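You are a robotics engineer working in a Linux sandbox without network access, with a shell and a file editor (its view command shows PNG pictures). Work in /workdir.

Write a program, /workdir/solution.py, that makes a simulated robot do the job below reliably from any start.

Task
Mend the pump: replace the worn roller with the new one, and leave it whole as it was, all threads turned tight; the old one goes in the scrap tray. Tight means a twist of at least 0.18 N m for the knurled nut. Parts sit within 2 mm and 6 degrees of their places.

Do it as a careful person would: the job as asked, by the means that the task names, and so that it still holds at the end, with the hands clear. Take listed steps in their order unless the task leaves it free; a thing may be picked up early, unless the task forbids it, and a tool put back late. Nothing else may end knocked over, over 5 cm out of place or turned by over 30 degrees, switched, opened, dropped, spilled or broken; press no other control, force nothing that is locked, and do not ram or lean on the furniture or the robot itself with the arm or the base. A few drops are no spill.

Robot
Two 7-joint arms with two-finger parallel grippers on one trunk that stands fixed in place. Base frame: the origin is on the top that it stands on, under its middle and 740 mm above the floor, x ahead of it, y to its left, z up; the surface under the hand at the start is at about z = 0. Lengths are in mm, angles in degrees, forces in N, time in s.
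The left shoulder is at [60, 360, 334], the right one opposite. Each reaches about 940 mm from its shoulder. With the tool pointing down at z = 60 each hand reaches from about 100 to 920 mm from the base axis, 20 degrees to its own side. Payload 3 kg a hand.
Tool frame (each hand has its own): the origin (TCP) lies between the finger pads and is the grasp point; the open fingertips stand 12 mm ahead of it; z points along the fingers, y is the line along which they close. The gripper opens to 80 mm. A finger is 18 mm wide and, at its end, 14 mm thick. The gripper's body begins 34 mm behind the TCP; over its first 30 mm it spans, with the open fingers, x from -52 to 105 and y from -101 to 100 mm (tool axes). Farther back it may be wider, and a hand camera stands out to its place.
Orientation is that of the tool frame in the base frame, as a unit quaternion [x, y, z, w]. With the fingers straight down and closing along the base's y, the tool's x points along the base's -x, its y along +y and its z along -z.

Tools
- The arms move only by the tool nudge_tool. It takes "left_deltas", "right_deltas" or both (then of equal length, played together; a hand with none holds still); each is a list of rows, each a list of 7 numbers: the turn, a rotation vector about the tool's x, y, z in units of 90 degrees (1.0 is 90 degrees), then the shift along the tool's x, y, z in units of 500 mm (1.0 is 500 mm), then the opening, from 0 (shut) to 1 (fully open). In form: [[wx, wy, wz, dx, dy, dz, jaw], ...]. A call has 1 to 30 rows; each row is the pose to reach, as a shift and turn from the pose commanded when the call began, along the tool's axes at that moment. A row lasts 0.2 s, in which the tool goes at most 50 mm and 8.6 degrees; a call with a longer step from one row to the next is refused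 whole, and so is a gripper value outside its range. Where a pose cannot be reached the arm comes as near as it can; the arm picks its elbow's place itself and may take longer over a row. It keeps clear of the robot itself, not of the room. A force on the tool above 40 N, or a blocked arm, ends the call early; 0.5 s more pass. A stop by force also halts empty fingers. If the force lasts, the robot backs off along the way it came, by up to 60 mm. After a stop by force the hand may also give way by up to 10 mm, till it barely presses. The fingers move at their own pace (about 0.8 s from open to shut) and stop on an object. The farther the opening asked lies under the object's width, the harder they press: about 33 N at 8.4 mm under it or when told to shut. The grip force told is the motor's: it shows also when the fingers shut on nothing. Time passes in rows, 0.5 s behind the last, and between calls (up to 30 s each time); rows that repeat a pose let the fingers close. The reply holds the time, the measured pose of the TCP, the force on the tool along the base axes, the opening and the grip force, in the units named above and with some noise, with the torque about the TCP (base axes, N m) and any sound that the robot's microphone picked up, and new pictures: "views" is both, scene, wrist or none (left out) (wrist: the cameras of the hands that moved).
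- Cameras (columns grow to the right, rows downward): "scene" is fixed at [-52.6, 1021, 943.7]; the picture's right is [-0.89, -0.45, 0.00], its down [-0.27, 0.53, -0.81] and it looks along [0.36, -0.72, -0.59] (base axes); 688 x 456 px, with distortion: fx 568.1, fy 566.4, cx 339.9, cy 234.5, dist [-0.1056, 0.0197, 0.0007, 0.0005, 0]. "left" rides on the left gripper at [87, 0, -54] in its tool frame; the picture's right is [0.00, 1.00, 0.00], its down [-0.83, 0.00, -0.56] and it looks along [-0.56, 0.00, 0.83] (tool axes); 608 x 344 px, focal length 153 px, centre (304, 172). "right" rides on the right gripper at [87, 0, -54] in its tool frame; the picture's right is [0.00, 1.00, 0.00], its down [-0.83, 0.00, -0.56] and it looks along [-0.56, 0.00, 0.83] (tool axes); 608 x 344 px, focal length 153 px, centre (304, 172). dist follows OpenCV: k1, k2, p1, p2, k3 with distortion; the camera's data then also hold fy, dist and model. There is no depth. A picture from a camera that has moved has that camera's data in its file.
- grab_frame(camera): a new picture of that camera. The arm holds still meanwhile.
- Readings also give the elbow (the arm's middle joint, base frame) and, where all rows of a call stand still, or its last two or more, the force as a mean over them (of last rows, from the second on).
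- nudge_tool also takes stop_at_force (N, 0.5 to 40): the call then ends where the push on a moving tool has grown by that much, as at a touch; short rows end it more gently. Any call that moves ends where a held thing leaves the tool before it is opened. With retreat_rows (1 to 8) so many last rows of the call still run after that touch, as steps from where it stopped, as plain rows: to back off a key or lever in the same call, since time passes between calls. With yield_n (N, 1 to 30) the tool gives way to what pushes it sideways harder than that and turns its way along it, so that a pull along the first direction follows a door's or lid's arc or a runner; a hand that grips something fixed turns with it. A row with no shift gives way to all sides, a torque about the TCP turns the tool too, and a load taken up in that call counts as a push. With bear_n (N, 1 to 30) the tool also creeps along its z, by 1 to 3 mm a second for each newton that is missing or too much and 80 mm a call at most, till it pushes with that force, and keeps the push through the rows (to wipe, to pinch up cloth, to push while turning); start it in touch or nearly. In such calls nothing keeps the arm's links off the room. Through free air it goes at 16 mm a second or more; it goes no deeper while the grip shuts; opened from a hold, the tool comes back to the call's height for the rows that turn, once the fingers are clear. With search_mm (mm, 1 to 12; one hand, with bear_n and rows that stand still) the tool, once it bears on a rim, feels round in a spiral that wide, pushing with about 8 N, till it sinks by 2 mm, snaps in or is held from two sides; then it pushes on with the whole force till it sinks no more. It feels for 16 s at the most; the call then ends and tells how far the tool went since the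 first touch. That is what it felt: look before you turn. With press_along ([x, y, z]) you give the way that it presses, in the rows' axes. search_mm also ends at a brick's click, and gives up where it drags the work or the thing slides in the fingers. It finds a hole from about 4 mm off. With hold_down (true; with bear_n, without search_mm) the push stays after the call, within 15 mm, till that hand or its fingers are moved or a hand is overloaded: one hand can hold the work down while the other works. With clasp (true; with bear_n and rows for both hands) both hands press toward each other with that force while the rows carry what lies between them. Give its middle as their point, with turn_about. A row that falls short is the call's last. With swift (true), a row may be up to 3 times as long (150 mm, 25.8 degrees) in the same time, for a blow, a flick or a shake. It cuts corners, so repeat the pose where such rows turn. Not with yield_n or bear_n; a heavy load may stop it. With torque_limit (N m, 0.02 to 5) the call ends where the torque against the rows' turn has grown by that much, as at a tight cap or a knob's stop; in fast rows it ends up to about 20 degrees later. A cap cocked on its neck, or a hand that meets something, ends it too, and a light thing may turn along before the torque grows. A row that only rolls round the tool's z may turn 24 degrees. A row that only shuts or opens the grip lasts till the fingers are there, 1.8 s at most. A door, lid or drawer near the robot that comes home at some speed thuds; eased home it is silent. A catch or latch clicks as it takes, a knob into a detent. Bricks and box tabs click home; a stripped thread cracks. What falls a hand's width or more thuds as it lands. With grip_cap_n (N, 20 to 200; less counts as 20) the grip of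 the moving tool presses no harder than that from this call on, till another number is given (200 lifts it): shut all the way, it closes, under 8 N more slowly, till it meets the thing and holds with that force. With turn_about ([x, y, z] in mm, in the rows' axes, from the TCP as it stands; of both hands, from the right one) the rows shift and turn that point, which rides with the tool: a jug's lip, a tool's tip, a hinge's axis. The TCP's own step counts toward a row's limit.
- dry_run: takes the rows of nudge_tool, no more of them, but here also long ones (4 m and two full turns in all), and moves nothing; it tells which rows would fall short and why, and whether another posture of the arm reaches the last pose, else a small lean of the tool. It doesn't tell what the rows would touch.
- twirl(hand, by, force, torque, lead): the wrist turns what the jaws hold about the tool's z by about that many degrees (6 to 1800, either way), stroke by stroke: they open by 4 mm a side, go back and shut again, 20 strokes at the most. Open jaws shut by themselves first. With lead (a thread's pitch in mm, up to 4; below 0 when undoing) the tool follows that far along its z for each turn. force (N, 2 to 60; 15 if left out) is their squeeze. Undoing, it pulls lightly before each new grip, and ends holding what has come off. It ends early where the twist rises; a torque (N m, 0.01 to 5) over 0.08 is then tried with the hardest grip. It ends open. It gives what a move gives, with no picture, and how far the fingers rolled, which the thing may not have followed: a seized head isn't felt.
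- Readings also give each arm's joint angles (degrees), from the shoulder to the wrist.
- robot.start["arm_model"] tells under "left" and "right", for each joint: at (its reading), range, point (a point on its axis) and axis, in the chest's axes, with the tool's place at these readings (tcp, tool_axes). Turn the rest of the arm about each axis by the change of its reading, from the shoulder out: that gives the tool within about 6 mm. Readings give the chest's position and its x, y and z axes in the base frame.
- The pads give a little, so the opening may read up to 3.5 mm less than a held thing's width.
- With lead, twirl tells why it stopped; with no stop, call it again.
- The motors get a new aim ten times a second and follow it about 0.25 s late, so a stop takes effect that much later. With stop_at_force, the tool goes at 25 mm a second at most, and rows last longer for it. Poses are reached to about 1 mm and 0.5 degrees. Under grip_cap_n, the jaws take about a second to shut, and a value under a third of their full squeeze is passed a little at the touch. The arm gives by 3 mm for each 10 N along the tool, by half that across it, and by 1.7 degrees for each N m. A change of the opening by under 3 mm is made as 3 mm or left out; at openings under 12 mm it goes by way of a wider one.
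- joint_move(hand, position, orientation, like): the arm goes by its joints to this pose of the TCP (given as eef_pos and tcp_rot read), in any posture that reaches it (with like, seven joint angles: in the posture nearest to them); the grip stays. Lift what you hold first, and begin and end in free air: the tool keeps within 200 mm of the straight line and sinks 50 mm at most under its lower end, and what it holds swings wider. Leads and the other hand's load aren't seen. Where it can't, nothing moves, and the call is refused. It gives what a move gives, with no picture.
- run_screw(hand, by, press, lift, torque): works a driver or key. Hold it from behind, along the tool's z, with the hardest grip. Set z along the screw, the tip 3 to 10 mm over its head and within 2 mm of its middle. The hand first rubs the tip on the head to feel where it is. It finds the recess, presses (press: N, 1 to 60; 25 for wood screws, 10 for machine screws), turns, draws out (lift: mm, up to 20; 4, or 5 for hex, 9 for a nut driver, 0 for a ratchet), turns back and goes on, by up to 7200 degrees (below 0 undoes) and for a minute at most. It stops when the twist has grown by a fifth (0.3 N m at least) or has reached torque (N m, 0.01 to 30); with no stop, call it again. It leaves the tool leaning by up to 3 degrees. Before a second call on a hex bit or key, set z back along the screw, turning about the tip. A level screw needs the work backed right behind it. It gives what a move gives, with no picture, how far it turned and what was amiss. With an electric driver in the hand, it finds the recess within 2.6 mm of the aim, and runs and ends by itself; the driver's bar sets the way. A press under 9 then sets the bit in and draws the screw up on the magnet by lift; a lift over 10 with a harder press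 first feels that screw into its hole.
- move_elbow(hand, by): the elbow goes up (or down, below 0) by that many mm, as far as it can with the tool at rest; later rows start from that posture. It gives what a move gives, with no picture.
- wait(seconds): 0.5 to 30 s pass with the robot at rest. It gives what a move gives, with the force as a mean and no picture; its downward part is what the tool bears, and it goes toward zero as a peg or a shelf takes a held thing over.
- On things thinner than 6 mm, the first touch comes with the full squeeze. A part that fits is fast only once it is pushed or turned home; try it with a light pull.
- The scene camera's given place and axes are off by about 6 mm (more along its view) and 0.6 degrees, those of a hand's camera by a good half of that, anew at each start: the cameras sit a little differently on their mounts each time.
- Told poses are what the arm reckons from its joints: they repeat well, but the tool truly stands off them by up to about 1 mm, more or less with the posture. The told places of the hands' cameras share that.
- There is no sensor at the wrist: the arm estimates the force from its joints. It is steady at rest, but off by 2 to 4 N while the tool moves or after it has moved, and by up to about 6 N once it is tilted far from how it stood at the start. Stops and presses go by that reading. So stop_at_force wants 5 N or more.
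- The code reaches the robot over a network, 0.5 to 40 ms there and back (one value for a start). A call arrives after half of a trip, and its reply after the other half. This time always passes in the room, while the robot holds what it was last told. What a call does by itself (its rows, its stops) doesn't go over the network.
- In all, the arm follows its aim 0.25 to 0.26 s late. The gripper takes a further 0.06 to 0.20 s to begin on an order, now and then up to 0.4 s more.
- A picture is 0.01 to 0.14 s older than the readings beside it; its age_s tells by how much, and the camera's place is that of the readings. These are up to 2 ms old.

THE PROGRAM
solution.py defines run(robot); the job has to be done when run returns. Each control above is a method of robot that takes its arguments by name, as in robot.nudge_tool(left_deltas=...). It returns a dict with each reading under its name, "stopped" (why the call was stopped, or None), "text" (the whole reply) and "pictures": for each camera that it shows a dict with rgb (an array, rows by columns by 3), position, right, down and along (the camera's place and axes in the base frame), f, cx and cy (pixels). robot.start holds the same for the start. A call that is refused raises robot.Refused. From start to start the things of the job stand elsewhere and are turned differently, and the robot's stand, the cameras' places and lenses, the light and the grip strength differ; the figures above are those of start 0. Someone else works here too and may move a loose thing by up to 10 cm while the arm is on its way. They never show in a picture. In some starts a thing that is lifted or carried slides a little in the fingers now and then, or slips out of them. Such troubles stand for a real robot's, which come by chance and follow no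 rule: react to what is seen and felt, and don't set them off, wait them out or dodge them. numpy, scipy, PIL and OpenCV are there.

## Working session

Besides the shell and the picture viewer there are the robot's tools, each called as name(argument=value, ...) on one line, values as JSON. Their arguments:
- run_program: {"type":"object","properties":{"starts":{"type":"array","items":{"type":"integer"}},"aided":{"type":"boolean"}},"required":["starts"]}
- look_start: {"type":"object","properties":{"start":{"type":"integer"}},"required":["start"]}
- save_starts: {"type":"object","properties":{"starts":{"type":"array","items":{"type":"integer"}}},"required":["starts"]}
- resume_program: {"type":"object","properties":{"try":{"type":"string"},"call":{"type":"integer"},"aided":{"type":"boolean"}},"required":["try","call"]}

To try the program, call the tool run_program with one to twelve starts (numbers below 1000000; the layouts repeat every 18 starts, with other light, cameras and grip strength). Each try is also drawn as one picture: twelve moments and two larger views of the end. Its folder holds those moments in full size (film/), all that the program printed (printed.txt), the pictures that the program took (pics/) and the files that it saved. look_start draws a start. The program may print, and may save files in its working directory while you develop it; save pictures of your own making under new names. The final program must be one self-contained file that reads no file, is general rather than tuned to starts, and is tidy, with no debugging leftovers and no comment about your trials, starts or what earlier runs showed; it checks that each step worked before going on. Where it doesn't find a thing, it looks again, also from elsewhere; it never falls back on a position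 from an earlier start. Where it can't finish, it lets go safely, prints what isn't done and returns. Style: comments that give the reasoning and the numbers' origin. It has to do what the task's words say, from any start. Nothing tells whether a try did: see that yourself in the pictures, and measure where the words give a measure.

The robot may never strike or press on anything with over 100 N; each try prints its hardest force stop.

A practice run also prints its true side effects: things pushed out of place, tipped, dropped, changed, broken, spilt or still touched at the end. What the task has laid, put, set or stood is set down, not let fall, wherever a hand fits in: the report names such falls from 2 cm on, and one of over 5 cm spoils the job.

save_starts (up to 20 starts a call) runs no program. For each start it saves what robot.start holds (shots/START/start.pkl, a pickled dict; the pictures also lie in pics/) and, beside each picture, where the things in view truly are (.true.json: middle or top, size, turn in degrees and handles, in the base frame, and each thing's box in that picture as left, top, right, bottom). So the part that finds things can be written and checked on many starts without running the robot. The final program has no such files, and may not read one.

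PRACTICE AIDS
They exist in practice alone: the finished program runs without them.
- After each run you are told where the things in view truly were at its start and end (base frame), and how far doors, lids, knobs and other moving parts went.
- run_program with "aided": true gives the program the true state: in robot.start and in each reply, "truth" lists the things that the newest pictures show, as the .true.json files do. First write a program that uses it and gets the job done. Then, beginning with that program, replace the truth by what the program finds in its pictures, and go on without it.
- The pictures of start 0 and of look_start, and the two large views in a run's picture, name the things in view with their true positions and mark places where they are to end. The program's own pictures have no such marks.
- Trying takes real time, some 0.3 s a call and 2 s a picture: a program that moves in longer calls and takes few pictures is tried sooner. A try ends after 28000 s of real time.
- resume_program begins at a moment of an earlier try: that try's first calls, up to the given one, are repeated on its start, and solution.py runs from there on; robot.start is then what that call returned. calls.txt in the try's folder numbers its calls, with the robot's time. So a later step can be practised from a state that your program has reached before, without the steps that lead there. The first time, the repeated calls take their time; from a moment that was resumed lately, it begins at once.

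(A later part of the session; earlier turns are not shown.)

```bash
cd /workdir && cat src/60_arm.py
```

```text
# ---------------------------------------------------------------------- arms

class Trouble(Exception):
    """A step could not be done."""


class Lost(Trouble):
    """A part has slipped out of the fingers, or is not where they shut."""


class Stuck(Trouble):
    """A loose part lies where the hand cannot take it."""


class Refused(Trouble):
    """The robot would not take an order, or could not reach the pose."""


# From the robot's arm model: the links' lengths, the angles by which their offsets bend them,
# and the wrist's place behind the TCP and beside the tool's axis, and its size.
SHOULDER_Z, UPPER_ARM, FOREARM, UPPER_BEND, FORE_BEND = 334.0, 326.6, 392.8, 14.63, 12.13
WRIST_BACK, WRIST_ASIDE, WRIST_RADIUS = 207.0, 88.0, 78.0
# With the tool pointing down the elbow meets its stops at 300 and 807 mm from the shoulder. The last
# joint turns 164 degrees either way from its middle at -45. Plans leave some of both unused.
NEAR, FAR = 315.0, 785.0
ROLL_MIDDLE, ROLL_RANGE = -45.0, 135.0
SQUEEZE = 50.0      # N; the parts are all metal or solid plastic


class Arm:
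    """One arm: its latest readings, and moves to poses of the base frame."""

    def __init__(self, robot, side):
        self.robot, self.side = robot, side
        self.sign = 1 if side == "left" else -1
        self.shoulder = np.array([60.0, 360.0 * self.sign, 0.0])
        self.mount = Mount()
        self.load = None
        self.read(robot.start)
        self.opening = min(self.gap, 80.0)

    def read(self, reply):
        side = self.side
        self.pose = Pose(reply[f"{side}_eef_pos"], Rotation.from_quat(reply[f"{side}_tcp_rot"]).as_matrix())
        self.gap = reply[f"{side}_finger_gap"]
        self.joints = reply[f"{side}_joint angles"]

    def call(self, tool, **arguments):
        try:
            reply = getattr(self.robot, tool)(**arguments)
        except self.robot.Refused as refusal:
            raise Refused(f"the robot refused {tool}: {refusal}") from refusal
        self.read(reply)
        if self.load is not None and ("left the tool" in (reply["stopped"] or "") or not self.load.explains(self.gap)):
            raise Lost(f"the {self.load.name} slipped out of the fingers")
        return reply

    def look(self):
        picture = self.robot.grab_frame(camera=self.side)["pictures"][self.side]
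        return View(picture, self.mount, self.pose, self.gap)

    # ------------------------------------------------------------- reach

    def polar(self, point):
        return heading(point - self.shoulder), flat_distance(point, self.shoulder)

    def margin(self, *points):
        """How far inside the arm's reach the worst of the points lies."""
        return min(min(radius - NEAR, FAR - radius) for _, radius in map(self.polar, points))

    def wrist(self, tool):
        """The wrist's middle: behind the TCP, and beside the tool's axis on the shoulder's side."""
        side = np.cross(tool.R[:, 2], turn("z", self.polar(tool.p)[0])[:, 0])
        return tool((0, 0, -WRIST_BACK)) + WRIST_ASIDE * unit(np.cross(tool.R[:, 2], side))

    def within_reach(self, tool):
        """The pose moved toward or away from the shoulder as far as needed, and kept off the other one."""
        wrist = self.wrist(tool)
        azimuth, radius = self.polar(wrist)
        farthest = np.sqrt((FAR - WRIST_ASIDE) ** 2 - (wrist[2] - SHOULDER_Z) ** 2)
        out = turn("z", azimuth)[:, 0]
        point = tool.p + (np.clip(radius, NEAR - WRIST_ASIDE, farthest) - radius) * out
        while flat_distance(point, self.shoulder * (1, -1, 1)) < 250:
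            point = point - 10 * out
        return Pose(point, tool.R)

    def roll(self, tool):
        """How far from its middle the last joint would stand with the tool at this pose."""
        return wrap(self.sign * (hand_yaw(tool) - self.polar(tool.p)[0]) - ROLL_MIDDLE)

    def easy_yaw(self, point):
        return self.polar(point)[0] + self.sign * ROLL_MIDDLE

    def strain(self, tool):
        """A cost for planning: a few points for a roll of the wrist, many beyond the arm's range."""
        roll = abs(self.roll(tool))
        # The sixth joint ends at -33, and pointing the tool back at the shoulder takes from it.
        inward = -np.degrees(np.arcsin(tool.R[:, 2] @ turn("z", self.polar(tool.p)[0])[:, 0]))
        beyond = flat_distance(self.within_reach(tool).p, tool.p) + max(inward - self.posture(tool)[5] - 25, 0)
        return roll / 20 + 100 * (roll > ROLL_RANGE) + 3 * beyond

    def room(self, tool, opening, obstacles, load=None):
        """The least distance between hand or wrist, come down to this pose, and the obstacles.

        The hand is a few boxes (x0, x1, y0, y1, front) that reach back without end: fingertips,
        knuckles, body, cable, camera; then comes the round flange. Heights are known best, so room ahead
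        counts threefold.
        """
        half = opening / 2
        boxes = [(-10, 10, -half - 15, half + 15, 12), (-11, 11, -half - 28, half + 28, -10),
                 (-30, 30, -102, 102, -34), (-52, 0, -40, 40, -45), (0, 106, -20, 20, -38)]
        if load is not None:
            low, high = np.sort(load.held(load.hull), 0)[[0, -1]]
            boxes.append((low[0], high[0], low[1], high[1], high[2]))
        near = obstacles[np.abs(obstacles[:, :2] - tool.p[:2]).max(1) < 170 + 3 * lean_of(tool)]
        # A leaning hand passes under the top of what is tall, and would meet its side.
        if lean_of(tool) > 10:
            near = np.vstack([near[near[:, 2] > drop] - drop * UP for drop in range(0, 270, 30)])
        x, y, z = tool.inverse()(near).T
        gaps = [np.max([x0 - x, x - x1, y0 - y, y - y1, 3 * (z - front)], 0) for x0, x1, y0, y1, front in boxes]
        gaps.append(np.maximum(np.hypot(x, y) - 90, 3 * (z + 105)))
        # The wrist is a ball, which dips when the hand leans toward the shoulder.
        return np.min([*gaps, 3 * (np.linalg.norm(near - self.wrist(tool), axis=1) - WRIST_RADIUS)], initial=99.0)

    def posture(self, tool):
        """The joint angles for a pose with the elbow straight up, where it is clear of everything."""
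        wrist = self.wrist(tool)
        (azimuth, out), up = self.polar(wrist), wrist[2] - SHOULDER_Z
        span = np.hypot(out, up)

        def corner(a, b, opposite):
            return np.degrees(np.arccos(np.clip((a * a + b * b - opposite ** 2) / (2 * a * b), -1, 1)))

        shoulder = heading((up, out)) - corner(UPPER_ARM, span, FOREARM) - UPPER_BEND
        elbow = 180 + UPPER_BEND + FORE_BEND - corner(UPPER_ARM, FOREARM, span)
        return [-self.sign * azimuth, shoulder, 0, elbow, 0, 180 - shoulder - elbow, self.roll(tool) + ROLL_MIDDLE]

    # ------------------------------------------------------------- moves

    def path(self, goal, step, start=None):
        """Poses up to the goal: round the shoulder, and turning the way that the last joint allows."""
        start, roll = (start, self.roll(start)) if start else (self.pose, self.joints[6] - ROLL_MIDDLE)
        (azimuth, radius), (last_azimuth, last_radius) = self.polar(start.p), self.polar(goal.p)
        swing, stretch, rise = last_azimuth - azimuth, last_radius - radius, goal.p[2] - start.p[2]
        spin = wrap(hand_yaw(goal) - hand_yaw(start))
        roll += self.sign * (spin - swing)
        spin += self.sign * (wrap(roll) - roll)
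        lean = Rotation.from_matrix(start.R.T @ turn("z", -spin) @ goal.R).as_rotvec()
        length = np.linalg.norm([np.radians(swing) * max(radius, last_radius), stretch, rise])
        count = int(max(length / step, (abs(spin) + np.degrees(np.linalg.norm(lean))) / 8)) + 1
        return [Pose(self.shoulder + turn("z", azimuth + t * swing) @ (radius + t * stretch, 0, start.p[2] + t * rise),
                     turn("z", t * spin) @ start.R @ Rotation.from_rotvec(t * lean).as_matrix())
                for t in np.arange(1, count + 1) / count]

    def route(self, goal):
        """The stops of a move, and the poses that it passes.

        A long arc would swing out toward the leaflet, so it gets a stop half way along the straight line.
        """
        way = self.path(goal, 30)
        if abs(self.polar(goal.p)[0] - self.polar(self.pose.p)[0]) < 35:
            return [goal], way[:-1]
        half = self.within_reach(Pose((self.pose.p + goal.p) / 2, way[len(way) // 2].R))
        return [half, goal], self.path(half, 30) + self.path(goal, 30, half)[:-1]

    def nudge(self, steps, **options):
        """One call of nudge_tool, from rows of a turn in degrees and a shift in mm."""
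        rows = [[*np.divide(spin, 90), *np.divide(shift, 500), self.opening / 80] for spin, shift in steps]
        return self.call("nudge_tool", views="none", **{f"{self.side}_deltas": np.array(rows).tolist()}, **options)

    def play(self, poses, **options):
        """Runs through the poses, from the measured one on. Tells whether a force stopped it."""
        base = self.pose
        for first in range(0, len(poses), 30):
            steps = [base.inverse() @ pose for pose in poses[first:first + 30]]
            reply = self.nudge([(Rotation.from_matrix(s.R).as_rotvec(degrees=True), s.p) for s in steps], **options)
            if reply["stopped"]:
                return True
            if "out of reach" in reply["text"]:
                break
            base = base @ steps[-1]
        return False

    def is_at(self, goal, mm, degrees):
        return np.linalg.norm(self.pose.p - goal.p) < mm and angle_between(self.pose, goal) < degrees

    def move(self, goal, step=45.0):
        """A short move through free air."""
        for _ in range(3):
            if self.play(self.path(goal, step) + [goal]):
                raise Trouble(f"the {self.side} hand met something on its way")
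            if self.is_at(goal, 6, 3):
                return
            self.call("move_elbow", hand=self.side, by=300)
        raise Refused(f"the {self.side} arm does not reach {np.round(goal.p)}")

    def swing(self, goal):
        """A long move. It goes by the joints, since long turns by rows swing the elbow aside."""
        try:
            reply = self.call("joint_move", hand=self.side, position=goal.p.tolist(),
                              orientation=Rotation.from_matrix(goal.R).as_quat().tolist(),
                              like=[float(angle) for angle in self.posture(goal)])
        except Refused:
            return self.move(goal)
        if reply["stopped"]:
            raise Trouble(f"the {self.side} arm met something on its way")

    def circle(self, azimuth):
        """Goes round the shoulder to an azimuth: over the leaflet, and well under the shelf on the wall."""
        start = self.polar(self.pose.p)[0]
        for angle in np.linspace(start, azimuth, int(abs(azimuth - start) / 60) + 2)[1:]:
            point = self.shoulder + turn("z", angle) @ (460, 0, 380)
            self.swing(hand_pose(point, self.easy_yaw(point)))

    def park(self, work):
        """Turns the shoulder's narrow back to the work, which leaves the other arm the most room."""
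        self.circle(self.sign * np.clip(self.sign * heading(self.shoulder - work) % 360, 90, 155))

    def settle(self, goal, mm=0.8):
        """Takes out the last millimetre by which the arm misses a pose."""
        for _ in range(3):
            if self.is_at(goal, mm, mm):
                return
            self.play([goal, goal])

    def feel(self, goal, step=5.0, force=8.0):
        """A slow move that ends at a touch. Tells whether there was one."""
        return self.play(self.path(goal, step), stop_at_force=force)

    def twist(self, degrees, pitch, **options):
        """Turns a hand with this pitch about the upright through its TCP. Tells why that stopped, if it did."""
        axis = hand_pose((0, 0, 0), 0, pitch).R[2]
        count = int(abs(degrees) / (8 if pitch else 18)) + 1
        return self.nudge([(axis * degrees * (i + 1) / count, np.zeros(3)) for i in range(count)], **options)["stopped"]

    def set_fingers(self, opening):
        self.load, self.opening = None, opening
        self.play([self.pose] * 2, grip_cap_n=SQUEEZE)
```

```bash
cd /workdir && sed -n 1,345p src/70_job.py
```

```text
# ------------------------------------------------------------------- the job

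HOVER = 180.0       # a part hangs up to 25 mm under the TCP, and the nuts' tops are at 135
CARRY = 215.0       # a move by the joints may sink by 50
HIGH = 330.0        # the leaflet is 265 tall
TALL = 140.0        # what is higher than the pump
TIGHT = 0.25        # N m; 0.18 is asked for, and the fingers slip on the knurl at about 0.35
THREAD, PITCH = 6.0, 1.0    # mm from a nut's seat to the end of its thread, and for each turn
# Places to look down from, for the left arm; the right one takes their mirror images.
LOOKOUTS = ((420, 200), (420, -130), (330, 40), (430, 420), (300, -250))


class Job:
    def __init__(self, robot):
        self.arms = [Arm(robot, "left"), Arm(robot, "right")]
        self.scene = Scene()

    # -------------------------------------------------------- getting about

    def rise(self, height):
        arm = self.arm
        if arm.pose.p[2] < HOVER - 20:
            arm.move(at_height(arm.pose, HOVER), step=25)
        if arm.pose.p[2] < height - 5:
            arm.move(arm.within_reach(at_height(arm.pose, height)))

    def travel(self, goal):
        """Goes up, across over everything, and down to a pose that is itself in free air."""
        arm = self.arm
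        if flat_distance(arm.pose.p, goal.p) > 30 or angle_between(arm.pose, goal) > 20:
            obstacles = self.scene.obstacles()
            tall = obstacles[obstacles[:, 2] > TALL]
            stops, way = arm.route(goal)
            clear = all(arm.room(at_height(tool, CARRY - 20), arm.opening, tall, arm.load) > 20 for tool in way)
            height = CARRY if clear else HIGH
            self.rise(height)
            for stop in stops:
                arm.swing(arm.within_reach(at_height(stop, max(goal.p[2], height))))
        if not arm.is_at(goal, 3, 1.5):
            arm.move(goal, step=30)

    def park(self):
        self.rise(HIGH)
        self.arm.park(self.scene.pump.pose.p)

    def best_arm(self, *points, keep=10.0):
        """The present arm if it has that margin at all the points, else the better one."""
        return max(self.arms, key=lambda arm: min(arm.margin(*points), keep + 1) + 5 * (arm is self.arm))

    def serves(self, arm, point):
        """Whether an arm reaches a point, or comes about as near to it as the other one does."""
        return arm.margin(point) > min(max(other.margin(point) for other in self.arms), -9) - 5

    def use(self, arm):
        """Goes on with this arm."""
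        if arm is not self.arm:
            self.park()
            self.arm = arm
            arm.circle(0)
            self.scene.map_table(next(self.lookouts()))
        if not arm.mount.known:
            self.calibrate()

    # ------------------------------------------------------------ looking

    def observe(self):
        view = self.arm.look()
        return view, self.scene.update(view)

    def lookouts(self):
        """Yields views of the table from high up, one place after another."""
        for x, y in LOOKOUTS:
            self.rise(HIGH)
            self.arm.swing(hand_pose((x, y * self.arm.sign, HIGH), 0, 34))
            view = self.arm.look()
            view.tints()
            self.scene.update(view)
            yield view

    def survey(self):
        """Finds pump, tray and new roller, maps the free table from at least three places, and picks an arm."""
        scene, idle = self.scene, self.arms[1]
        idle.circle(75 * idle.sign)
        views = []
        for view in self.lookouts():
            views.append(view)
            scene.track(scene.new, view)
            missing = [thing.name for thing in (scene.pump, scene.tray, scene.new) if thing.pose is None]
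            if len(views) >= 3 and not missing:
                break
        else:
            raise Trouble("not found: " + ", ".join(missing))
        for view in views:
            scene.map_table(view)
        scene.find_leaflet(views)
        places = [self.place_of(nut).p for nut in scene.nuts]
        arm = self.best_arm(*places, scene.new.pose.p, scene.tray.pose.p, keep=60)
        self.use(arm if arm.margin(*places) > 20 else self.best_arm(scene.pump.pose.p, keep=200))
        for arm in self.arms:
            if arm is not self.arm:
                arm.park(scene.pump.pose.p)

    def calibrate(self):
        """Finds how the hand camera truly sits, from views round the pump.

        Each view is added to the fit as it comes, so that the next one starts close to its edges.
        """
        arm, pump = self.arm, self.scene.pump
        for _ in range(3):
            views = []
            for z, spin in ((260, 90), (170, 90), (170, 55), (170, 10), (170, -40), (170, -90)):
                point = arm.within_reach(hand_pose(pump.pose.p + z * UP, 0)).p
                self.travel(hand_pose(point, arm.easy_yaw(point) + spin))
                views.append(arm.look())
                if len(views) == 1:
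                    self.scene.track(pump, views[0])
                pump.pose, share = fit(views, pump.solids, at_height(pump.pose, 0), STANDING, (),
                                       (8, 6, 4, 3, 2, 2), arm.mount)
            if share > 0.7:
                arm.mount.known = True
                # It was found with the camera's error still in, which is worth up to 10 mm and a degree.
                self.scene.leaflet = self.scene.fit_leaflet(views, self.scene.leaflet, (5, 5, 0, 0, 0, 0.5))[0]
                return
            arm.mount.error[:] = 0
            self.find(pump)
        raise Trouble("the views of the pump do not agree")

    def find(self, thing):
        """Looks for a thing that is not where it was, from high up; if it can, till two views agree."""
        sightings = []
        for view in self.lookouts():
            if self.scene.track(thing, view):
                if any(flat_distance(thing.pose.p, point) < 20 for point in sightings):
                    return
                sightings.append(thing.pose.p)
        if not sightings:
            raise Trouble(f"the {thing.name} is nowhere to be seen")

    def approach(self, thing, goal):
        """Goes over a pose that was planned for a thing. Returns the view from there, unless the thing has moved."""
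        before = thing.pose
        self.travel(at_height(goal, HOVER))
        view, seen = self.observe()
        if thing not in seen and not self.scene.track(thing, view):
            self.find(thing)
        elif is_near(thing.pose, before):
            return view
        return None

    def over_pump(self, plan):
        """Goes over the pose that `plan` gives on the pump, till a view from there finds the pump in place."""
        for _ in range(5):
            view = self.approach(self.scene.pump, plan())
            if view:
                return view
        raise Trouble("the pump does not stay in one place")

    def lift_of(self, part):
        """How far over its seat a part is, as a view from above shows it; infinite if it is not there."""
        scene = self.scene
        view = self.over_pump(lambda: self.arm.pose)
        scene.set_mounted(part, False)
        others = [(scene.pump.solids, scene.pump.pose)]
        scene.set_mounted(part, True)
        guesses = [raised(self.place_of(part), z) for z in (0, 3, 6)]
        pose, share = best_fit(view, part.solids, guesses, (0.2, 0.2, 10, 0, 0, 0), others)
        return pose.p[2] - self.place_of(part).p[2] if share >= part.trust else np.inf

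    def recover(self, part):
        """Finds a part that has got away: back on its pins or studs, or wherever it has fallen."""
        arm, scene = self.arm, self.scene
        part.held = part.pose = None
        arm.set_fingers(part.opening)
        arm.call("wait", seconds=3)     # it bounces and rolls
        self.rise(HOVER)
        scene.set_mounted(part, flat_distance(arm.pose.p, self.place_of(part).p) < 20)
        part.lift = self.lift_of(part) if part.mounted else np.inf
        part.fallen, part.judged_from = part.lift > THREAD + 5, np.inf
        if part.fallen:
            scene.set_mounted(part, False)
            if not (scene.track(part, self.observe()[0]) and flat_distance(part.pose.p, arm.pose.p) < 100):
                self.find(part)

    # ------------------------------------------------------- taking hold

    def place_of(self, part):
        return self.scene.pump.pose @ part.seat

    def lean_for(self, arm, part):
        """The hand's pitch on a part: none, but on a nut out of reach enough to bring the wrist back into it."""
        if part not in self.scene.nuts:
            return 0.0
        radius = arm.polar(self.place_of(part).p)[1]
        excess = radius - np.clip(radius, NEAR, FAR)
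        # Each degree moves the wrist by 2.3 mm at the ends of a stroke; from 15 on the camera would meet the pump.
        return 0.0 if abs(excess) < 5 else float(-np.sign(excess) * np.clip(abs(excess) / 2.3, 5, 15))

    def turns_at_pump(self, arm, part):
        """The hand's yaws on a part, in its own frame, that the wrist can take at the part's place."""
        yaws = np.arange(90, 450, part.period or 180)
        rolls = [abs(arm.roll(self.place_of(part) @ part.grasp(yaw))) for yaw in yaws]
        return [yaw for roll, yaw in sorted(zip(rolls, yaws)) if roll < ROLL_RANGE]

    def close_on(self, part, grasp):
        """Comes in round a part along the fingers and shuts them. Tells whether it is held."""
        arm = self.arm
        start = backed(grasp, -grasp.inverse()(arm.pose.p)[2])
        arm.settle(start)
        if not arm.feel(grasp) and arm.is_at(grasp, 5, 3):
            arm.settle(grasp)
            arm.set_fingers(0)
            if part.explains(arm.gap):
                return True
            arm.set_fingers(part.opening)
        arm.move(start, step=15)
        return False

    def note_held(self, part, pose):
        """Notes that the part, which lay at this pose, is now in the middle between the pads."""
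        held = self.arm.pose.inverse() @ pose
        held.p[1] -= held((0, 0, part.length / 2))[1]
        self.arm.load, part.held = part, held
        part.fallen, part.judged_from = not is_upright(pose), np.inf
        self.scene.set_mounted(part, False)

    def take_off(self, part, target):
        """Takes a part off its pins or studs, if possible with an arm that also reaches the target."""
        point = self.place_of(part).p
        arm = self.best_arm(point, target, keep=5)
        self.use(arm if arm.margin(point) > 0 else self.best_arm(point))
        if part in self.scene.nuts:
            return self.unscrew(part)
        arm = self.arm
        for _ in range(2):
            arm.set_fingers(part.opening)
            yaw = self.turns_at_pump(arm, part)[0]
            self.over_pump(lambda: self.place_of(part) @ part.grasp(yaw))
            place = raised(self.place_of(part), part.lift)
            if self.close_on(part, place @ part.grasp(yaw)):
                self.note_held(part, place)
                if arm.feel(at_height(arm.pose, part.entry + part.grip + 5), force=30):
                    raise Trouble(f"the {part.name} sticks on the pump")
                return
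        raise Lost(f"the {part.name} could not be gripped")

    def suits(self, arm, part, held):
        """Whether a part with this pose in the tool frame can go onto the pump without a new grip."""
        hold = held.inverse()
        return (abs(hand_pitch(hold) - self.lean_for(arm, part)) < 6
                and (not part.period or abs(wrap(hand_yaw(hold) - 90, part.period)) < 12))

    def grasps(self, arm, part, pose):
        """The ways to take a loose part: the tool's pose, the part's pose, and a cost for the handling to come."""
        if is_upright(pose):
            fitting, lean = self.turns_at_pump(arm, part), self.lean_for(arm, part)
            for pitch, yaw in itertools.product((lean, 15, -15, 30, PITCH_DOWN, PITCH_UP), range(90, 450, 15)):
                grasp = part.grasp(yaw, pitch)
                cost = 30 * (part.period and yaw not in fitting) if self.suits(arm, part, grasp.inverse()) else 50
                yield pose @ grasp, pose, cost + abs(pitch - lean) / 5
        else:
            # The cost is the tilt that it keeps, beyond what the best grasp would leave.
            for tool, alike, askew in part.tipped_grasps(pose):
                held = tool.inverse() @ alike
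                kept = (hand_pose((0, 0, 0), 0, righting(held, hand_pitch(tool))) @ held).tilt
                yield tool, alike, kept - max(pose.tilt - (PITCH_UP - PITCH_DOWN), 0) + askew

    def plan_grasp(self, arm, part, pose, obstacles, failed=()):
        """An arm's best grasp on a loose part: its merit, the tool's pose, and the part's pose in the tool frame.

        The merit is up to 20 for room, less the costs. Grasps like the failed ones come last.
        """
        options = [(cost + arm.strain(tool) + 40 * sum(angle_between(tool, f) < 20 for f in failed), tool, alike)
                   for tool, alike, cost in self.grasps(arm, part, pose)]
        best = -np.inf, None, None
        for cost, tool, alike in sorted(options, key=lambda option: option[0]):
            if 20 - cost <= best[0]:
                break
            room = arm.room(tool, part.opening, obstacles)
            # The errors of sight and of the arm can use up 4 mm.
            merit = min(room, 20) - 20 * max(4 - room, 0) - cost
            if room > 0 and merit > best[0]:
                best = merit, tool, tool.inverse() @ alike
        return best

    def pick_up(self, part, target):
        """Takes a loose part, if possible with an arm that also reaches the target."""
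        failed = []

        def plan(arm):
            return self.plan_grasp(arm, part, part.pose, self.scene.obstacles(part), failed)

        for _ in range(8):
            # Each change of arms, and each handing over by way of the table, is one more chance to lose it.
            arm = max(self.arms, key=lambda a: plan(a)[0] + 25 * (a is self.arm) + 60 * self.serves(a, target))
            grasp = plan(arm)[1]
            if grasp is None:
                raise Stuck(f"there is no room for the hand round the {part.name}")
            self.use(arm)
            arm.set_fingers(part.opening)
            with contextlib.suppress(Refused):
                view = self.approach(part, backed(grasp, 40))
                if view and part.fallen:
                    self.scene.check_round(part, view)
                (_, grasp, held), before = plan(arm), part.pose
                if not (view and grasp):
                    continue
                self.travel(at_height(backed(grasp, 40), HOVER))
                if not arm.feel(backed(grasp, 40), step=10):
                    # A last look with the fingertips just short of it.
                    if not (self.scene.track(part, arm.look()) and is_near(part.pose, before)):
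                        continue
                    grasp = part.pose @ before.inverse() @ grasp
                    if self.close_on(part, grasp):
                        break
            failed.append(grasp)
        else:
            raise Stuck(f"the {part.name} could not be picked up")
        self.note_held(part, grasp @ held)
        arm.move(raised(arm.pose, 30), step=10)

    def measure_hold(self, part, view):
        """Finds how the part sits in the fingers: it may sink between the pads, swing, or twist about its axis.

        One view tells its distance only to a few mm, so its grip point is kept close to the tool's x = 0.
        """
        if part.fallen:
            return      # it is only set down again, and looked at then
        down, view = -view.tool.R[2], view.from_tool()
        shape, last = part.shape(0, 0, -part.grip), part.held @ Pose(part.grip * UP)
        spread = (0.7, 0.3, 2, 0.5, 2, 4 if part.period else 0)
        stayed = fit([view], shape, last, spread)
        slid = best_fit(view, shape, [Pose(last.p + sunk * down, turn("y", swing) @ last.R @ turn("z", twist))
                                      for sunk in (0, 3, 6, 9) for swing in (-16, -8, 0, 8, 16)
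                                      for twist in ((-8, 0, 8) if part.period else (0,))], spread)
        pose, share = slid if slid[1] > stayed[1] + 0.1 else stayed
        if share >= part.trust:
            part.held = pose @ Pose(-part.grip * UP)

    def bring(self, part, target, well_held=lambda: True):
        """Gets a part upright into the hand of an arm that reaches the target, by way of the table if need be."""
        for _ in range(7):
            if part.mounted:
```

```bash
cd /workdir && sed -n 346,660p src/70_job.py
```

```text
                self.take_off(part, target)
            elif part.held is None:
                self.pick_up(part, target)
            arm = self.arm if self.serves(self.arm, target) else self.best_arm(target)
            if arm is self.arm and not part.fallen and well_held():
                return
            self.set_aside(part, arm, target)
        raise Trouble(f"the {part.name} could not be brought to its place")

    # ------------------------------------------------------ putting down

    def tool_for(self, part, point, spin):
        """The tool's pose with the held part at a point, as upright as the hand's pitch allows.

        The wrist is rolled by `spin` from its middle.
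        """
        tool = hand_pose(point, self.arm.easy_yaw(point) + spin, righting(part.held, hand_pitch(self.arm.pose)))
        return Pose(point) @ part.resting(tool.R @ part.held.R) @ part.held.inverse()

    def free_spot(self, part, taker, near, avoid):
        """The tool's pose at a place on the table with room to set the part down and to take it again."""
        arm, scene, obstacles = self.arm, self.scene, self.scene.obstacles(part)
        # The wall behind the table, and the shoulders, are given a wide berth.
        points = [p for p in FLOOR[::2, ::2][scene.free[::2, ::2]]
                  if p[0] < 550 and all(flat_distance(p, a.shoulder) > 280 for a in self.arms)
                  and min(arm.margin(p), taker.margin(p)) > 40 and all(flat_distance(p, a) > 60 for a in avoid)
                  and not is_over(scene.pump, p, (130, 100)) and not is_over(scene.tray, p, (90, 75))]

        tall = KDTree(obstacles[obstacles[:, 2] > TALL, :2])

        def appeal(point):
            """Open table round a place, and along the way there, keeps the part in reach if it rolls or falls."""
            gaps = np.linalg.norm(obstacles[:, :2] - point[:2], axis=1) + 70 * (obstacles[:, 2] < 32)
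            passing = tall.query(np.linspace(near[:2], point[:2], 10))[0]
            return (min(gaps.min() - part.hull[:, 0].max() / 2, 145) - 0.25 * flat_distance(point, near)
                    - np.maximum(190 - passing, 0).mean())

        best, most = None, -60.0
        for point in sorted(points, key=appeal, reverse=True):
            for spin in (0, 30, -30, 60, -60, 90, -90, 120, -120):
                tool = self.tool_for(part, point, spin)
                room = arm.room(tool, part.opening, obstacles, part)
                merit = min(room, 30) - 10 - arm.strain(tool)
                if room > 5 and merit > most:
                    merit = min(merit, self.plan_grasp(taker, part, part.settled(tool @ part.held), obstacles)[0])
                    if merit > 13:
                        return tool
                    if merit > most:
                        best, most = tool, merit
        if best is None:
            raise Trouble(f"no room on the table for the {part.name}")
        return best

    def lay_down(self, part, goal):
        """Lowers the held part until it bears, lets go, and sees where it stands.

        Keeps hold, and tells so, if it does not bear at the expected height.
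        """
        arm = self.arm
        arm.move(at_height(goal, HOVER))
        if arm.feel(raised(goal, 10), step=10) or not arm.feel(raised(goal, -15), step=2, force=6):
            arm.move(raised(arm.pose, 30), step=15)
            return False
        part.pose = part.settled(goal @ part.held)
        self.release(part)
        if not self.scene.track(part, arm.look()):
            self.recover(part)
        return True

    def release(self, part):
        self.arm.set_fingers(part.opening)
        part.held = None
        self.arm.move(raised(self.arm.pose, 35), step=12)

    def set_aside(self, part, taker, near):
        """Stands the held part on a free piece of table, where the arm `taker` can fetch it."""
        arm, scene, avoid = self.arm, self.scene, []
        for _ in range(6):
            spot = self.free_spot(part, taker, near, avoid)
            point = (spot @ part.held).p * (1, 1, 0)
            self.travel(at_height(spot, HOVER))
            view, _ = self.observe()
            self.measure_hold(part, view)
            spot = self.tool_for(part, point, hand_yaw(spot) - arm.easy_yaw(point))
            # Someone may have put something there since the table was mapped.
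            shown, bare = scene.table_in(view)
            outline_there = (spot @ part.held)(part.hull)[:, :2]
            in_way = sum(np.linalg.norm(outline_there - cell[:2], axis=1).min() < 22 for cell in FLOOR[shown & ~bare])
            room = arm.room(spot, part.opening, scene.obstacles(part), part)
            if in_way <= 2 and room > 3 and self.lay_down(part, spot):
                return
            avoid.append(point)
        raise Trouble(f"the {part.name} could not be set down")

    def put_by(self, part):
        """Takes a part off the pump and stands it on the table."""
        point = self.place_of(part).p
        self.bring(part, point)
        self.set_aside(part, self.arm, point)

    def plan_scrap(self, part):
        """The tool's pose for standing a roller in the tray: near its middle, with room for the hand."""
        tray, obstacles = self.scene.tray, self.scene.obstacles(part)
        points = tray.pose([(x, y, TRAY_FLOOR) for x in (-20, 0, 20) for y in (-8, 0, 8)])
        return max((self.tool_for(part, point, spin) for point in points for spin in range(-120, 121, 15)),
                   key=lambda tool: min(self.arm.room(tool, part.opening, obstacles), 14) - self.arm.strain(tool) / 2
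                   - flat_distance(tool.p, tray.pose.p) / 10)

    def scrap(self, part):
        """Takes a roller off the pump and stands it in the tray."""
        tray = self.scene.tray
        for _ in range(6):
            try:
                self.bring(part, tray.pose.p)
            except Stuck:
                if not is_over(tray, part.pose.p, TRAY_INSIDE):
                    raise
                print(f"The {part.name} fell into the tray, and lies too near its wall to be stood up.")
                return
            view = self.approach(tray, self.plan_scrap(part))
            if view:
                self.measure_hold(part, view)
                goal = self.plan_scrap(part)
                self.travel(at_height(goal, HOVER))
                if self.lay_down(part, goal) and is_over(tray, part.pose.p, TRAY_INSIDE):
                    return
        raise Trouble(f"the {part.name} could not be stood in the tray")

    # ----------------------------------------------------------- fitting

    def plan_fit(self, part):
        """The tool's pose with the held part at its place; turned as it was, if the wrist allows."""
        place, hold = self.place_of(part), part.held.inverse()
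        if part in self.scene.nuts:
            return self.tool_for(part, place.p, self.stroke(part)[0])
        if not part.period:
            # The fingers pass between the two good rollers and the hose only when they close along x.
            return min((place @ Pose.level(0, 0, 0, yaw - hand_yaw(hold)) @ hold for yaw in (90, 270)),
                       key=self.arm.strain)
        tools = [place @ Pose.level(0, 0, 0, spin) @ hold for spin in range(0, 360, part.period)]
        return tools[0] if abs(self.arm.roll(tools[0])) < ROLL_RANGE + 10 else min(tools, key=self.arm.strain)

    def put_on(self, part, lift):
        """Threads the part onto its pins or studs, down to about `lift` mm over its seat."""
        def well_held():
            return self.suits(self.arm, part, part.held)

        for attempt in range(7):
            self.bring(part, self.place_of(part).p, well_held)
            arm = self.arm
            self.measure_hold(part, self.over_pump(lambda: self.plan_fit(part)))
            if not well_held():
                continue
            goal = self.plan_fit(part)
            above = raised(goal, part.entry - part.seat.p[2] + 6)
            arm.move(above, step=15)
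            arm.settle(above, 0.35)
            arm.feel(raised(goal, -4), step=2)
            # If it has started on, or a new aim has not helped, the hand feels its way further.
            if arm.pose.p[2] > goal.p[2] + lift + 2.2 and (attempt or arm.pose.p[2] < above.p[2] - 10):
                arm.play([arm.pose] * 3, bear_n=10, search_mm=4)
            if arm.pose.p[2] <= goal.p[2] + lift + 2.2:
                self.release(part)
                self.scene.set_mounted(part, True)
                return
            arm.feel(at_height(arm.pose, above.p[2] + 2), force=30)
            if attempt % 2:
                self.set_aside(part, arm, goal.p)   # for a fresh grip
        raise Trouble(f"the {part.name} does not go onto the pump")

    def install(self, part, lift=0.0):
        """Puts a part on, and sees that it has come down to `lift` mm over its seat."""
        for _ in range(3):
            self.put_on(part, lift)
            part.lift = min(self.lift_of(part), lift + 5)
            if part.lift < lift + 1.7:
                return
        raise Trouble(f"the {part.name} does not sit down in its place")

    # -------------------------------------------------------------- nuts

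    def stroke(self, nut):
        """The middle of the wrist's strokes on a nut, as a roll, and their length in degrees.

        A leaning hand has to keep its lean pointing at the shoulder, or near that.
        """
        return (-self.arm.sign * ROLL_MIDDLE, 100.0) if self.lean_for(self.arm, nut) else (0.0, 160.0)

    def nut_grasp(self, nut, way):
        """The tool's pose at the start of a stroke that way (1 undoes)."""
        point = self.place_of(nut).p + (nut.grip + np.clip(nut.lift, 0, THREAD)) * UP
        middle, length = self.stroke(nut)
        return hand_pose(point, self.arm.easy_yaw(point) + middle - way * length / 2, self.lean_for(self.arm, nut))

    def grip_nut(self, nut, way):
        for _ in range(2):
            self.arm.set_fingers(nut.opening)
            self.over_pump(lambda: self.nut_grasp(nut, way))
            if self.close_on(nut, self.nut_grasp(nut, way)):
                return
        raise Lost(f"{nut.name} could not be gripped")

    def turn_nut(self, nut, degrees, **options):
        """Turns the gripped nut and counts its travel. Tells whether the turn was stopped."""
        arm, before = self.arm, hand_yaw(self.arm.pose)
        stopped = arm.twist(degrees, self.lean_for(arm, nut), **options)
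        nut.lift += PITCH * wrap(hand_yaw(arm.pose) - before) / 360
        return stopped

    def regrip(self, nut, way):
        """Opens the fingers, takes the wrist back to the start of its stroke and shuts them again."""
        arm, start = self.arm, self.nut_grasp(nut, way)
        arm.set_fingers(nut.width + 11)
        if not arm.twist(wrap(hand_yaw(start) - hand_yaw(arm.pose)), self.lean_for(arm, nut)):
            arm.settle(start, 1.0)
            arm.set_fingers(0)
        if not nut.explains(arm.gap):
            self.grip_nut(nut, way)

    def unscrew(self, nut):
        """Undoes a nut and ends holding it."""
        arm, length, stops = self.arm, self.stroke(nut)[1], 0
        self.grip_nut(nut, 1)
        while nut.lift < 3 * THREAD and stops < 4:
            stops += bool(self.turn_nut(nut, length))
            # A pull of 8 N tells whether it is off, and does not lift the pump.
            if nut.lift > THREAD + 0.3:
                start = arm.pose
                if not arm.feel(raised(start, 6), step=1):
                    self.note_held(nut, Pose(arm.pose.p - nut.grip * UP))
                    arm.feel(raised(start, 16), force=15)
                    return
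                arm.play([start] * 2)
            self.regrip(nut, 1)
        raise Trouble(f"{nut.name} does not come off")

    def tighten(self, nut):
        """Runs a nut down and turns it tight."""
        length, stops = self.stroke(nut)[1], 0
        self.grip_nut(nut, -1)
        for _ in range(int(THREAD / PITCH * 360 / length) + 25):
            stopped = self.turn_nut(nut, -length, torque_limit=TIGHT)
            # The arm's own friction can feign a stop, so only three in a row at the seat count.
            stops = stops + 1 if stopped and nut.lift < 0.2 else 0
            self.regrip(nut, -1)
            if stops == 3:
                # A new grip can turn the nut back a little, so the last turn goes on till the fingers slip.
                self.turn_nut(nut, -80)
                break
        self.release(nut)
        if stops < 3:
            raise Trouble(f"{nut.name} does not get tight")

    def screw_on(self, nut):
        """Puts a nut on its stud, tightens it, and sees that it has come down to the bridge."""
        self.install(nut, THREAD)
        nut.lift = THREAD
        for _ in range(3):
            self.tighten(nut)
            nut.lift = min(self.lift_of(nut), THREAD)
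            if nut.lift < 1.2:
                return
        raise Trouble(f"{nut.name} does not come down to the bridge")

    # --------------------------------------------------------- the whole

    def steps(self):
        """The repair as the leaflet shows it: what each step is, its method, and its part."""
        scene = self.scene
        over_roller = *scene.nuts, scene.bridge, scene.plate
        return [*((f"take off the {part.name}", self.put_by, part) for part in over_roller),
                ("scrap the worn roller", self.scrap, scene.worn),
                *((f"fit the {part.name}", self.install, part) for part in (scene.new, scene.plate, scene.bridge)),
                *((f"tighten the {nut.name}", self.screw_on, nut) for nut in scene.nuts)]

    def persist(self, step, part):
        """Does a step. If its part gets away, it is found again and the step is taken up from there."""
        for _ in range(4):
            try:
                return step(part)
            except Lost:
                self.recover(part)
        raise Trouble(f"the {part.name} keeps getting away")

    def withdraw(self):
        """Sets down what the hand still holds, and takes the hand away from the work."""
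        arm = self.arm
        with contextlib.suppress(Trouble):
            if arm.load is not None:
                self.set_aside(arm.load, arm, arm.pose.p)
        with contextlib.suppress(Trouble):
            if arm.load is not None:
                arm.feel(at_height(arm.pose, 15))
        with contextlib.suppress(Trouble):
            arm.set_fingers(min(arm.gap + 12, 80))
            self.rise(HIGH)
            arm.circle(90 * arm.sign)


def run(robot):
    job = Job(robot)
    steps = job.steps()
    try:
        job.survey()
        while steps:
            job.persist(*steps[0][1:])
            del steps[0]
    except Trouble as trouble:
        print(f"Stopped: {trouble}. Not done: {'; '.join(step[0] for step in steps)}.")
    job.withdraw()
```

```bash
cd /workdir && cat dev/t_127.py dev/states.py dev/hooks.py dev/inj_slip.py dev/ed.py; ls dev
```

```text
exec(open('/workdir/dev/states.py').read())
R=rec('023',127); st=states('023',127); ims=[]
for i,pt in ((364,(340,600)),(368,(400,580)),(373,(480,-20)),(378,(380,520)),(383,(500,-220)),(387,(280,-180))):
    job,v=rebuild(R,st,i,127); sc=job.scene; p=sc.worn; arm=job.arm; point=np.array([*pt,0.])
    spot=job.tool_for(p,point,hand_yaw(arm.pose)-arm.easy_yaw(point)); shown,bare=sc.table_in(v); o=(spot@p.held)(p.hull)[:,:2]
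    print(i,'in_way',sum(np.linalg.norm(o-c[:2],axis=1).min()<22 for c in FLOOR[shown&~bare]),'room',arm.room(spot,p.opening,sc.obstacles(p),p))
    im=draw(v,[(p.solids,spot@p.held),(p.solids,v.tool@p.held)],sc=1,box=(0,0,608,344)); im[~is_table(*v.tints())]//=2; ims.append(im)
    if i==364:
        t=job.free_spot(p,arm,sc.tray.pose.p,[]); print(t.p,hand_yaw(t),hand_pitch(t))
mont(ims,'/tmp/m.png',3,1)
"""scene states saved by mkstates.py, rebuilt with the present source"""
exec(open('/workdir/dev/views.py').read())
def leaflet_truth(s):
    d=json.load(open(glob.glob(f'/workdir/shots/{s%18}/pics/*scene*.true.json')[0]))
    L=d if isinstance(d,list) else d.get('things') or d
    t=[t for t in L if t['name']=='leaflet'][0]
    return Pose.level(*t['centre'][:2],0,t['yaw']+90)@Pose((-93.5,0,0))
def states(run,s): return pickle.load(open(f'/workdir/runs/{run}_start{s}/states.pkl','rb'))
def rebuild(R,st,i,s):
    class Rob:
        start=R[0][2]
    job=Job(Rob()); sc=job.scene; d=st[i]; P=lambda p: None if p is None else Pose(*p)
    sc.pump.pose,sc.tray.pose=P(d['pump']),P(d['tray']); sc.free=np.unpackbits(d['free'])[:sc.free.size].reshape(sc.free.shape)>0
    for p,(pose,mounted,held,fallen) in zip(sc.parts,d['parts']): p.pose,p.held,p.fallen=P(pose),P(held),fallen; sc.set_mounted(p,mounted)
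    arm=job.arm=job.arms[d['side']=='right']; arm.mount.error,arm.mount.known,arm.mount.table_colour=d['error'],d['known'],d['colour']
    arm.pose,arm.gap,arm.joints=P(d['tool']),d['gap'],d['joints']
    if 'LEANING' in globals(): sc.leaflet=leaflet_truth(s)@LEANING
    v=None
    if i!='end':
        p={**R[i][2]['pictures'][arm.side]}; p['rgb']=cv2.imdecode(p['rgb'],-1)
        v=View(p,arm.mount,arm.pose,arm.gap); v.d=p; v.truth=R[i][2].get('truth')
    return job,v


# ======================= development hooks (not part of the final program)
import pickle as _pickle, time as _time, traceback as _tb, os as _os
np.set_printoptions(suppress=True, precision=1, linewidth=250)
_log = open('log.txt', 'w'); _depth = [0]; _now = [0.0, 0]; _views = {}
def _say(*a): print(f'{_now[1]:3d} {_now[0]:6.1f}', ' ' * _depth[0], *a, file=_log, flush=True)
def _fmt(v):
    if isinstance(v, Pose): return f'[{v.p[0]:.1f} {v.p[1]:.1f} {v.p[2]:.1f} y{v.yaw:.1f} t{v.tilt:.1f}]'
    if isinstance(v, Thing): return v.name
    if isinstance(v, View): return f'view{getattr(v, "n", "")}'
    if isinstance(v, (float, np.floating)): return f'{v:.2f}'
    if isinstance(v, (tuple, list)): return '(' + ' '.join(_fmt(x) for x in v[:4]) + ')'
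    if isinstance(v, Arm): return v.side
    if callable(v): return ''
    return str(v)
def _trace(cls, name, enter=True, extra=None):
    f = getattr(cls, name)
    def g(self, *a, **k):
        if enter: _say(name, *map(_fmt, a))
        _depth[0] += 1
        try: r = f(self, *a, **k)
        except Trouble as e:
            if not hasattr(e, 'said'): _say('!!', type(e).__name__, e); e.said = 1
            raise
        finally: _depth[0] -= 1
        if extra: _say('=', name, extra(self, r, *a))
        elif r is not None and not isinstance(r, View): _say('=', name, _fmt(r))
        return r
    setattr(cls, name, g)
_last = {}
_fit0 = fit
def fit(views, shape, pose, *a, **k):
    r = _fit0(views, shape, pose, *a, **k); _last['fit'] = r; return r
_quiet = ('suits', 'grasps', 'serves', 'steps', 'turn_nut', 'persist', 'rise', 'best_arm', 'lean_for', 'tool_for', 'stroke', 'regrip', 'use', 'over_pump', 'travel', 'observe', 'lookouts', 'place_of', 'turns_at_pump', 'nut_grasp', 'mend', 'note_held', 'measure_hold', 'calibrate', 'choose_arm')
for _n, _f in list(vars(Job).items()):
    if callable(_f) and not _n.startswith(('_', 'plan_')) and _n not in _quiet: _trace(Job, _n)
_trace(Job, 'calibrate', True, lambda s, r: f'{s.arm.side} {np.round(s.arm.mount.error,2).tolist()} {_fmt(s.scene.pump.pose)} {_last["fit"][1]:.2f}')
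_trace(Job, 'measure_hold', False, lambda s, r, p, v: f'{_fmt(v)} {p.name} grip-point {p.held((0,0,p.grip))} axis {p.held.R[:,2]*57.3} yaw {hand_yaw(p.held.inverse()):.1f} {_last["fit"][1]:.2f}')
_trace(Thing, 'follow', False, lambda s, r, v, *a: f'{s.name} {_fmt(v)} {_fmt(_last["fit"])}')
_trace(Thing, 'search', False, lambda s, r, v, *a: f'{s.name} {_fmt(v)} {r} {_fmt(s.pose)} ' + ' '.join(_cands))
_cands = []
_best0 = best_fit
def best_fit(*a, **k):
    r = _best0(*a, **k)
    if r[0] is not None: _cands.append(f'{r[0].p[0]:.0f},{r[0].p[1]:.0f},{r[0].p[2]:.0f}/t{r[0].tilt:.0f}:{r[1]:.2f}')
    return r
_search0 = Thing.search
def _search(self, *a):
    _cands.clear(); return _search0(self, *a)
Thing.search = _search
_look0 = Arm.look
def _look(self):
    v = _look0(self); v.n = _now[1]; _views[v.n] = v; return v
Arm.look = _look
class _Proxy:
    def __init__(s, robot, replay=None, upto=0):
        s.robot, s.Refused, s.rec, s.replay, s.upto = robot, robot.Refused, open('record.pkl', 'wb'), replay, upto
        s.start = replay[0][2] if replay else robot.start
        s.keep('start', {}, s.start)
    def keep(s, name, kw, r):
        r = dict(r); r['pictures'] = {c: {**p, 'rgb': cv2.imencode('.png', np.asarray(p['rgb']))[1]} for c, p in (r.get('pictures') or {}).items() if name != 'start'}
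        _pickle.dump((name, kw, r), s.rec); s.rec.flush()
    def __getattr__(s, name):
        def call(**kw):
            _now[1] += 1
            if _now[1] <= s.upto:
                n0, k0, r = s.replay[_now[1]]
                if n0 != name: raise SystemExit(f'replay diverges at {_now[1]}: {n0} != {name}')
            else:
                try: r = getattr(s.robot, name)(**kw)
                except s.Refused as e: _say('REFUSED', name, kw.get('position'), str(e)[:200]); _pickle.dump((name, kw, {'refused': str(e), 'pictures': {}}), s.rec); raise
            if 'refused' in r: raise s.Refused(r['refused'])
            s.keep(name, kw, r); _now[0] = r.get('time_s', _now[0])
            if r.get('truth') and name == 'grab_frame':
                _say('T', '; '.join(f"{t['name']} {t.get('centre')} {t.get('yaw')} {t.get('tilt','')}" for t in r['truth'] if t['name'] not in ('leaflet',)))
            if name != 'grab_frame':
                side = kw.get('hand') or ('left' if 'left_deltas' in kw else 'right')
                more = ' | '.join(l for l in r['text'].split('\n') if not l.startswith(('left_', 'right_', 'chest', 'time_s')) and 'joints allow' not in l and 'stops so far' not in l)
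                if name == 'move_elbow': more = ''
                opts = {k: v for k, v in kw.items() if k not in ('views', 'hand') and 'deltas' not in k}
                R = Rotation.from_quat(r[side + '_tcp_rot']).as_matrix()
                _say('.', name[:5], side[0], len(kw.get(side + '_deltas', [])), ' '.join(f'{k[:4]}={v}' for k, v in opts.items() if k != 'grip_cap_n' and not isinstance(v, list)), np.array(r[side + '_eef_pos']), f'y{hand_yaw(Pose(R=R)):.1f} t{180-Pose(R=R).tilt:.1f}',
                     'F', np.array(r[side + '_ft_force']), f"Tz {r[side+'_torque'][2]:.2f} g {r[side+'_finger_gap']}/{r[side+'_grasp_force']:.0f}", 'q', np.round(r[side + '_joint angles']).astype(int)[[0, 2, 3, 4, 6] if name == 'joint_move' else [2, 3, 4, 6]], more[:260])
            return r
        return call
def _load(path):
    out = []
    with open(path, 'rb') as f:
        while True:
            try: n, k, r = _pickle.load(f)
            except (EOFError, _pickle.UnpicklingError): return out
            for p in r['pictures'].values(): p['rgb'] = cv2.imdecode(p['rgb'], -1)
            out.append((n, k, r))
#INJECT
_run0 = run
_RESUME = None
def run(robot):
    t = _time.process_time()
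    try: _run0(_Proxy(robot, *((_load(_RESUME[0]), _RESUME[1]) if _RESUME else ())))
    except Exception:
        _say(_tb.format_exc()); print('CRASH', _tb.format_exc()[-300:])
    _say('END cpu', round(_time.process_time() - t))
_swing0 = Arm.swing; _inj = {}
def _swing(self, goal):
    part = self.load
    if not _inj:
        rng = _inj['rng'] = np.random.default_rng(int(abs(self.robot.start['left_eef_pos'][0] * 10)) + int(np.asarray(self.robot.start['pictures']['left']['rgb'], int).sum() % 9973))
        names = ['knurled nut 1', 'knurled nut 2', 'bridge', 'roller plate', 'worn roller', 'new roller']
        _inj['due'] = {n: int(rng.integers(1, 3 if n.endswith(' roller') is False else 2)) for n in rng.choice(names, 3, replace=False)}
    if part is not None and part.name in _inj['due']:
        _inj['due'][part.name] -= 1
        if _inj['due'][part.name] == 0:
            way = self.path(goal, 30); mid = way[int(_inj['rng'].integers(len(way)))]
            mid = mid @ Pose(R=turn('y', _inj['rng'].uniform(-5, 14)))
            _swing0(self, mid); _say('DROP', part.name, _fmt(mid))
            self.set_fingers(60)
            raise Lost('dropped on purpose')
    return _swing0(self, goal)
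Arm.swing = _swing
S='/workdir/src/50_scene.py'; A='/workdir/src/60_arm.py'; J='/workdir/src/70_job.py'; M='/workdir/src/40_models.py'; V='/workdir/src/30_vision.py'
def sub(path, old, new):
    s=open(path).read(); assert s.count(old)==1, (path, s.count(old), old[:60]); open(path,'w').write(s.replace(old,new))
def between(path, a, b, new):
    s=open(path).read(); i=s.index(a); j=s.index(b,i); open(path,'w').write(s[:i]+new+s[j:])
base.py
dims.pkl
dims.py
dims2.py
drops.py
ed.py
ev
exp012.py
fits.py
high.py
hooks.py
inj_slip.py
inj_tumble.py
lg
mkstates.py
mont.py
reach.py
replay.py
src_011
src_017
src_018
src_020
src_021
src_022
states.py
t_123.py
t_127.py
t_basin.py
t_cal.py
t_fp.py
t_grasp.py
t_grasp2.py
t_hold.py
t_hold2.py
t_hold3.py
t_hold4.py
t_hold5.py
t_hold6.py
t_last.py
t_leaf.py
t_leaf2.py
t_leaf3.py
t_leaf4.py
t_leaf5.py
t_leaf6.py
t_miss.py
t_mover.py
t_phantom.py
t_plan.py
t_post.py
t_pump.py
t_sep.py
t_spot.py
t_stud.py
t_tint.py
t_tint2.py
util.py
views.py
```

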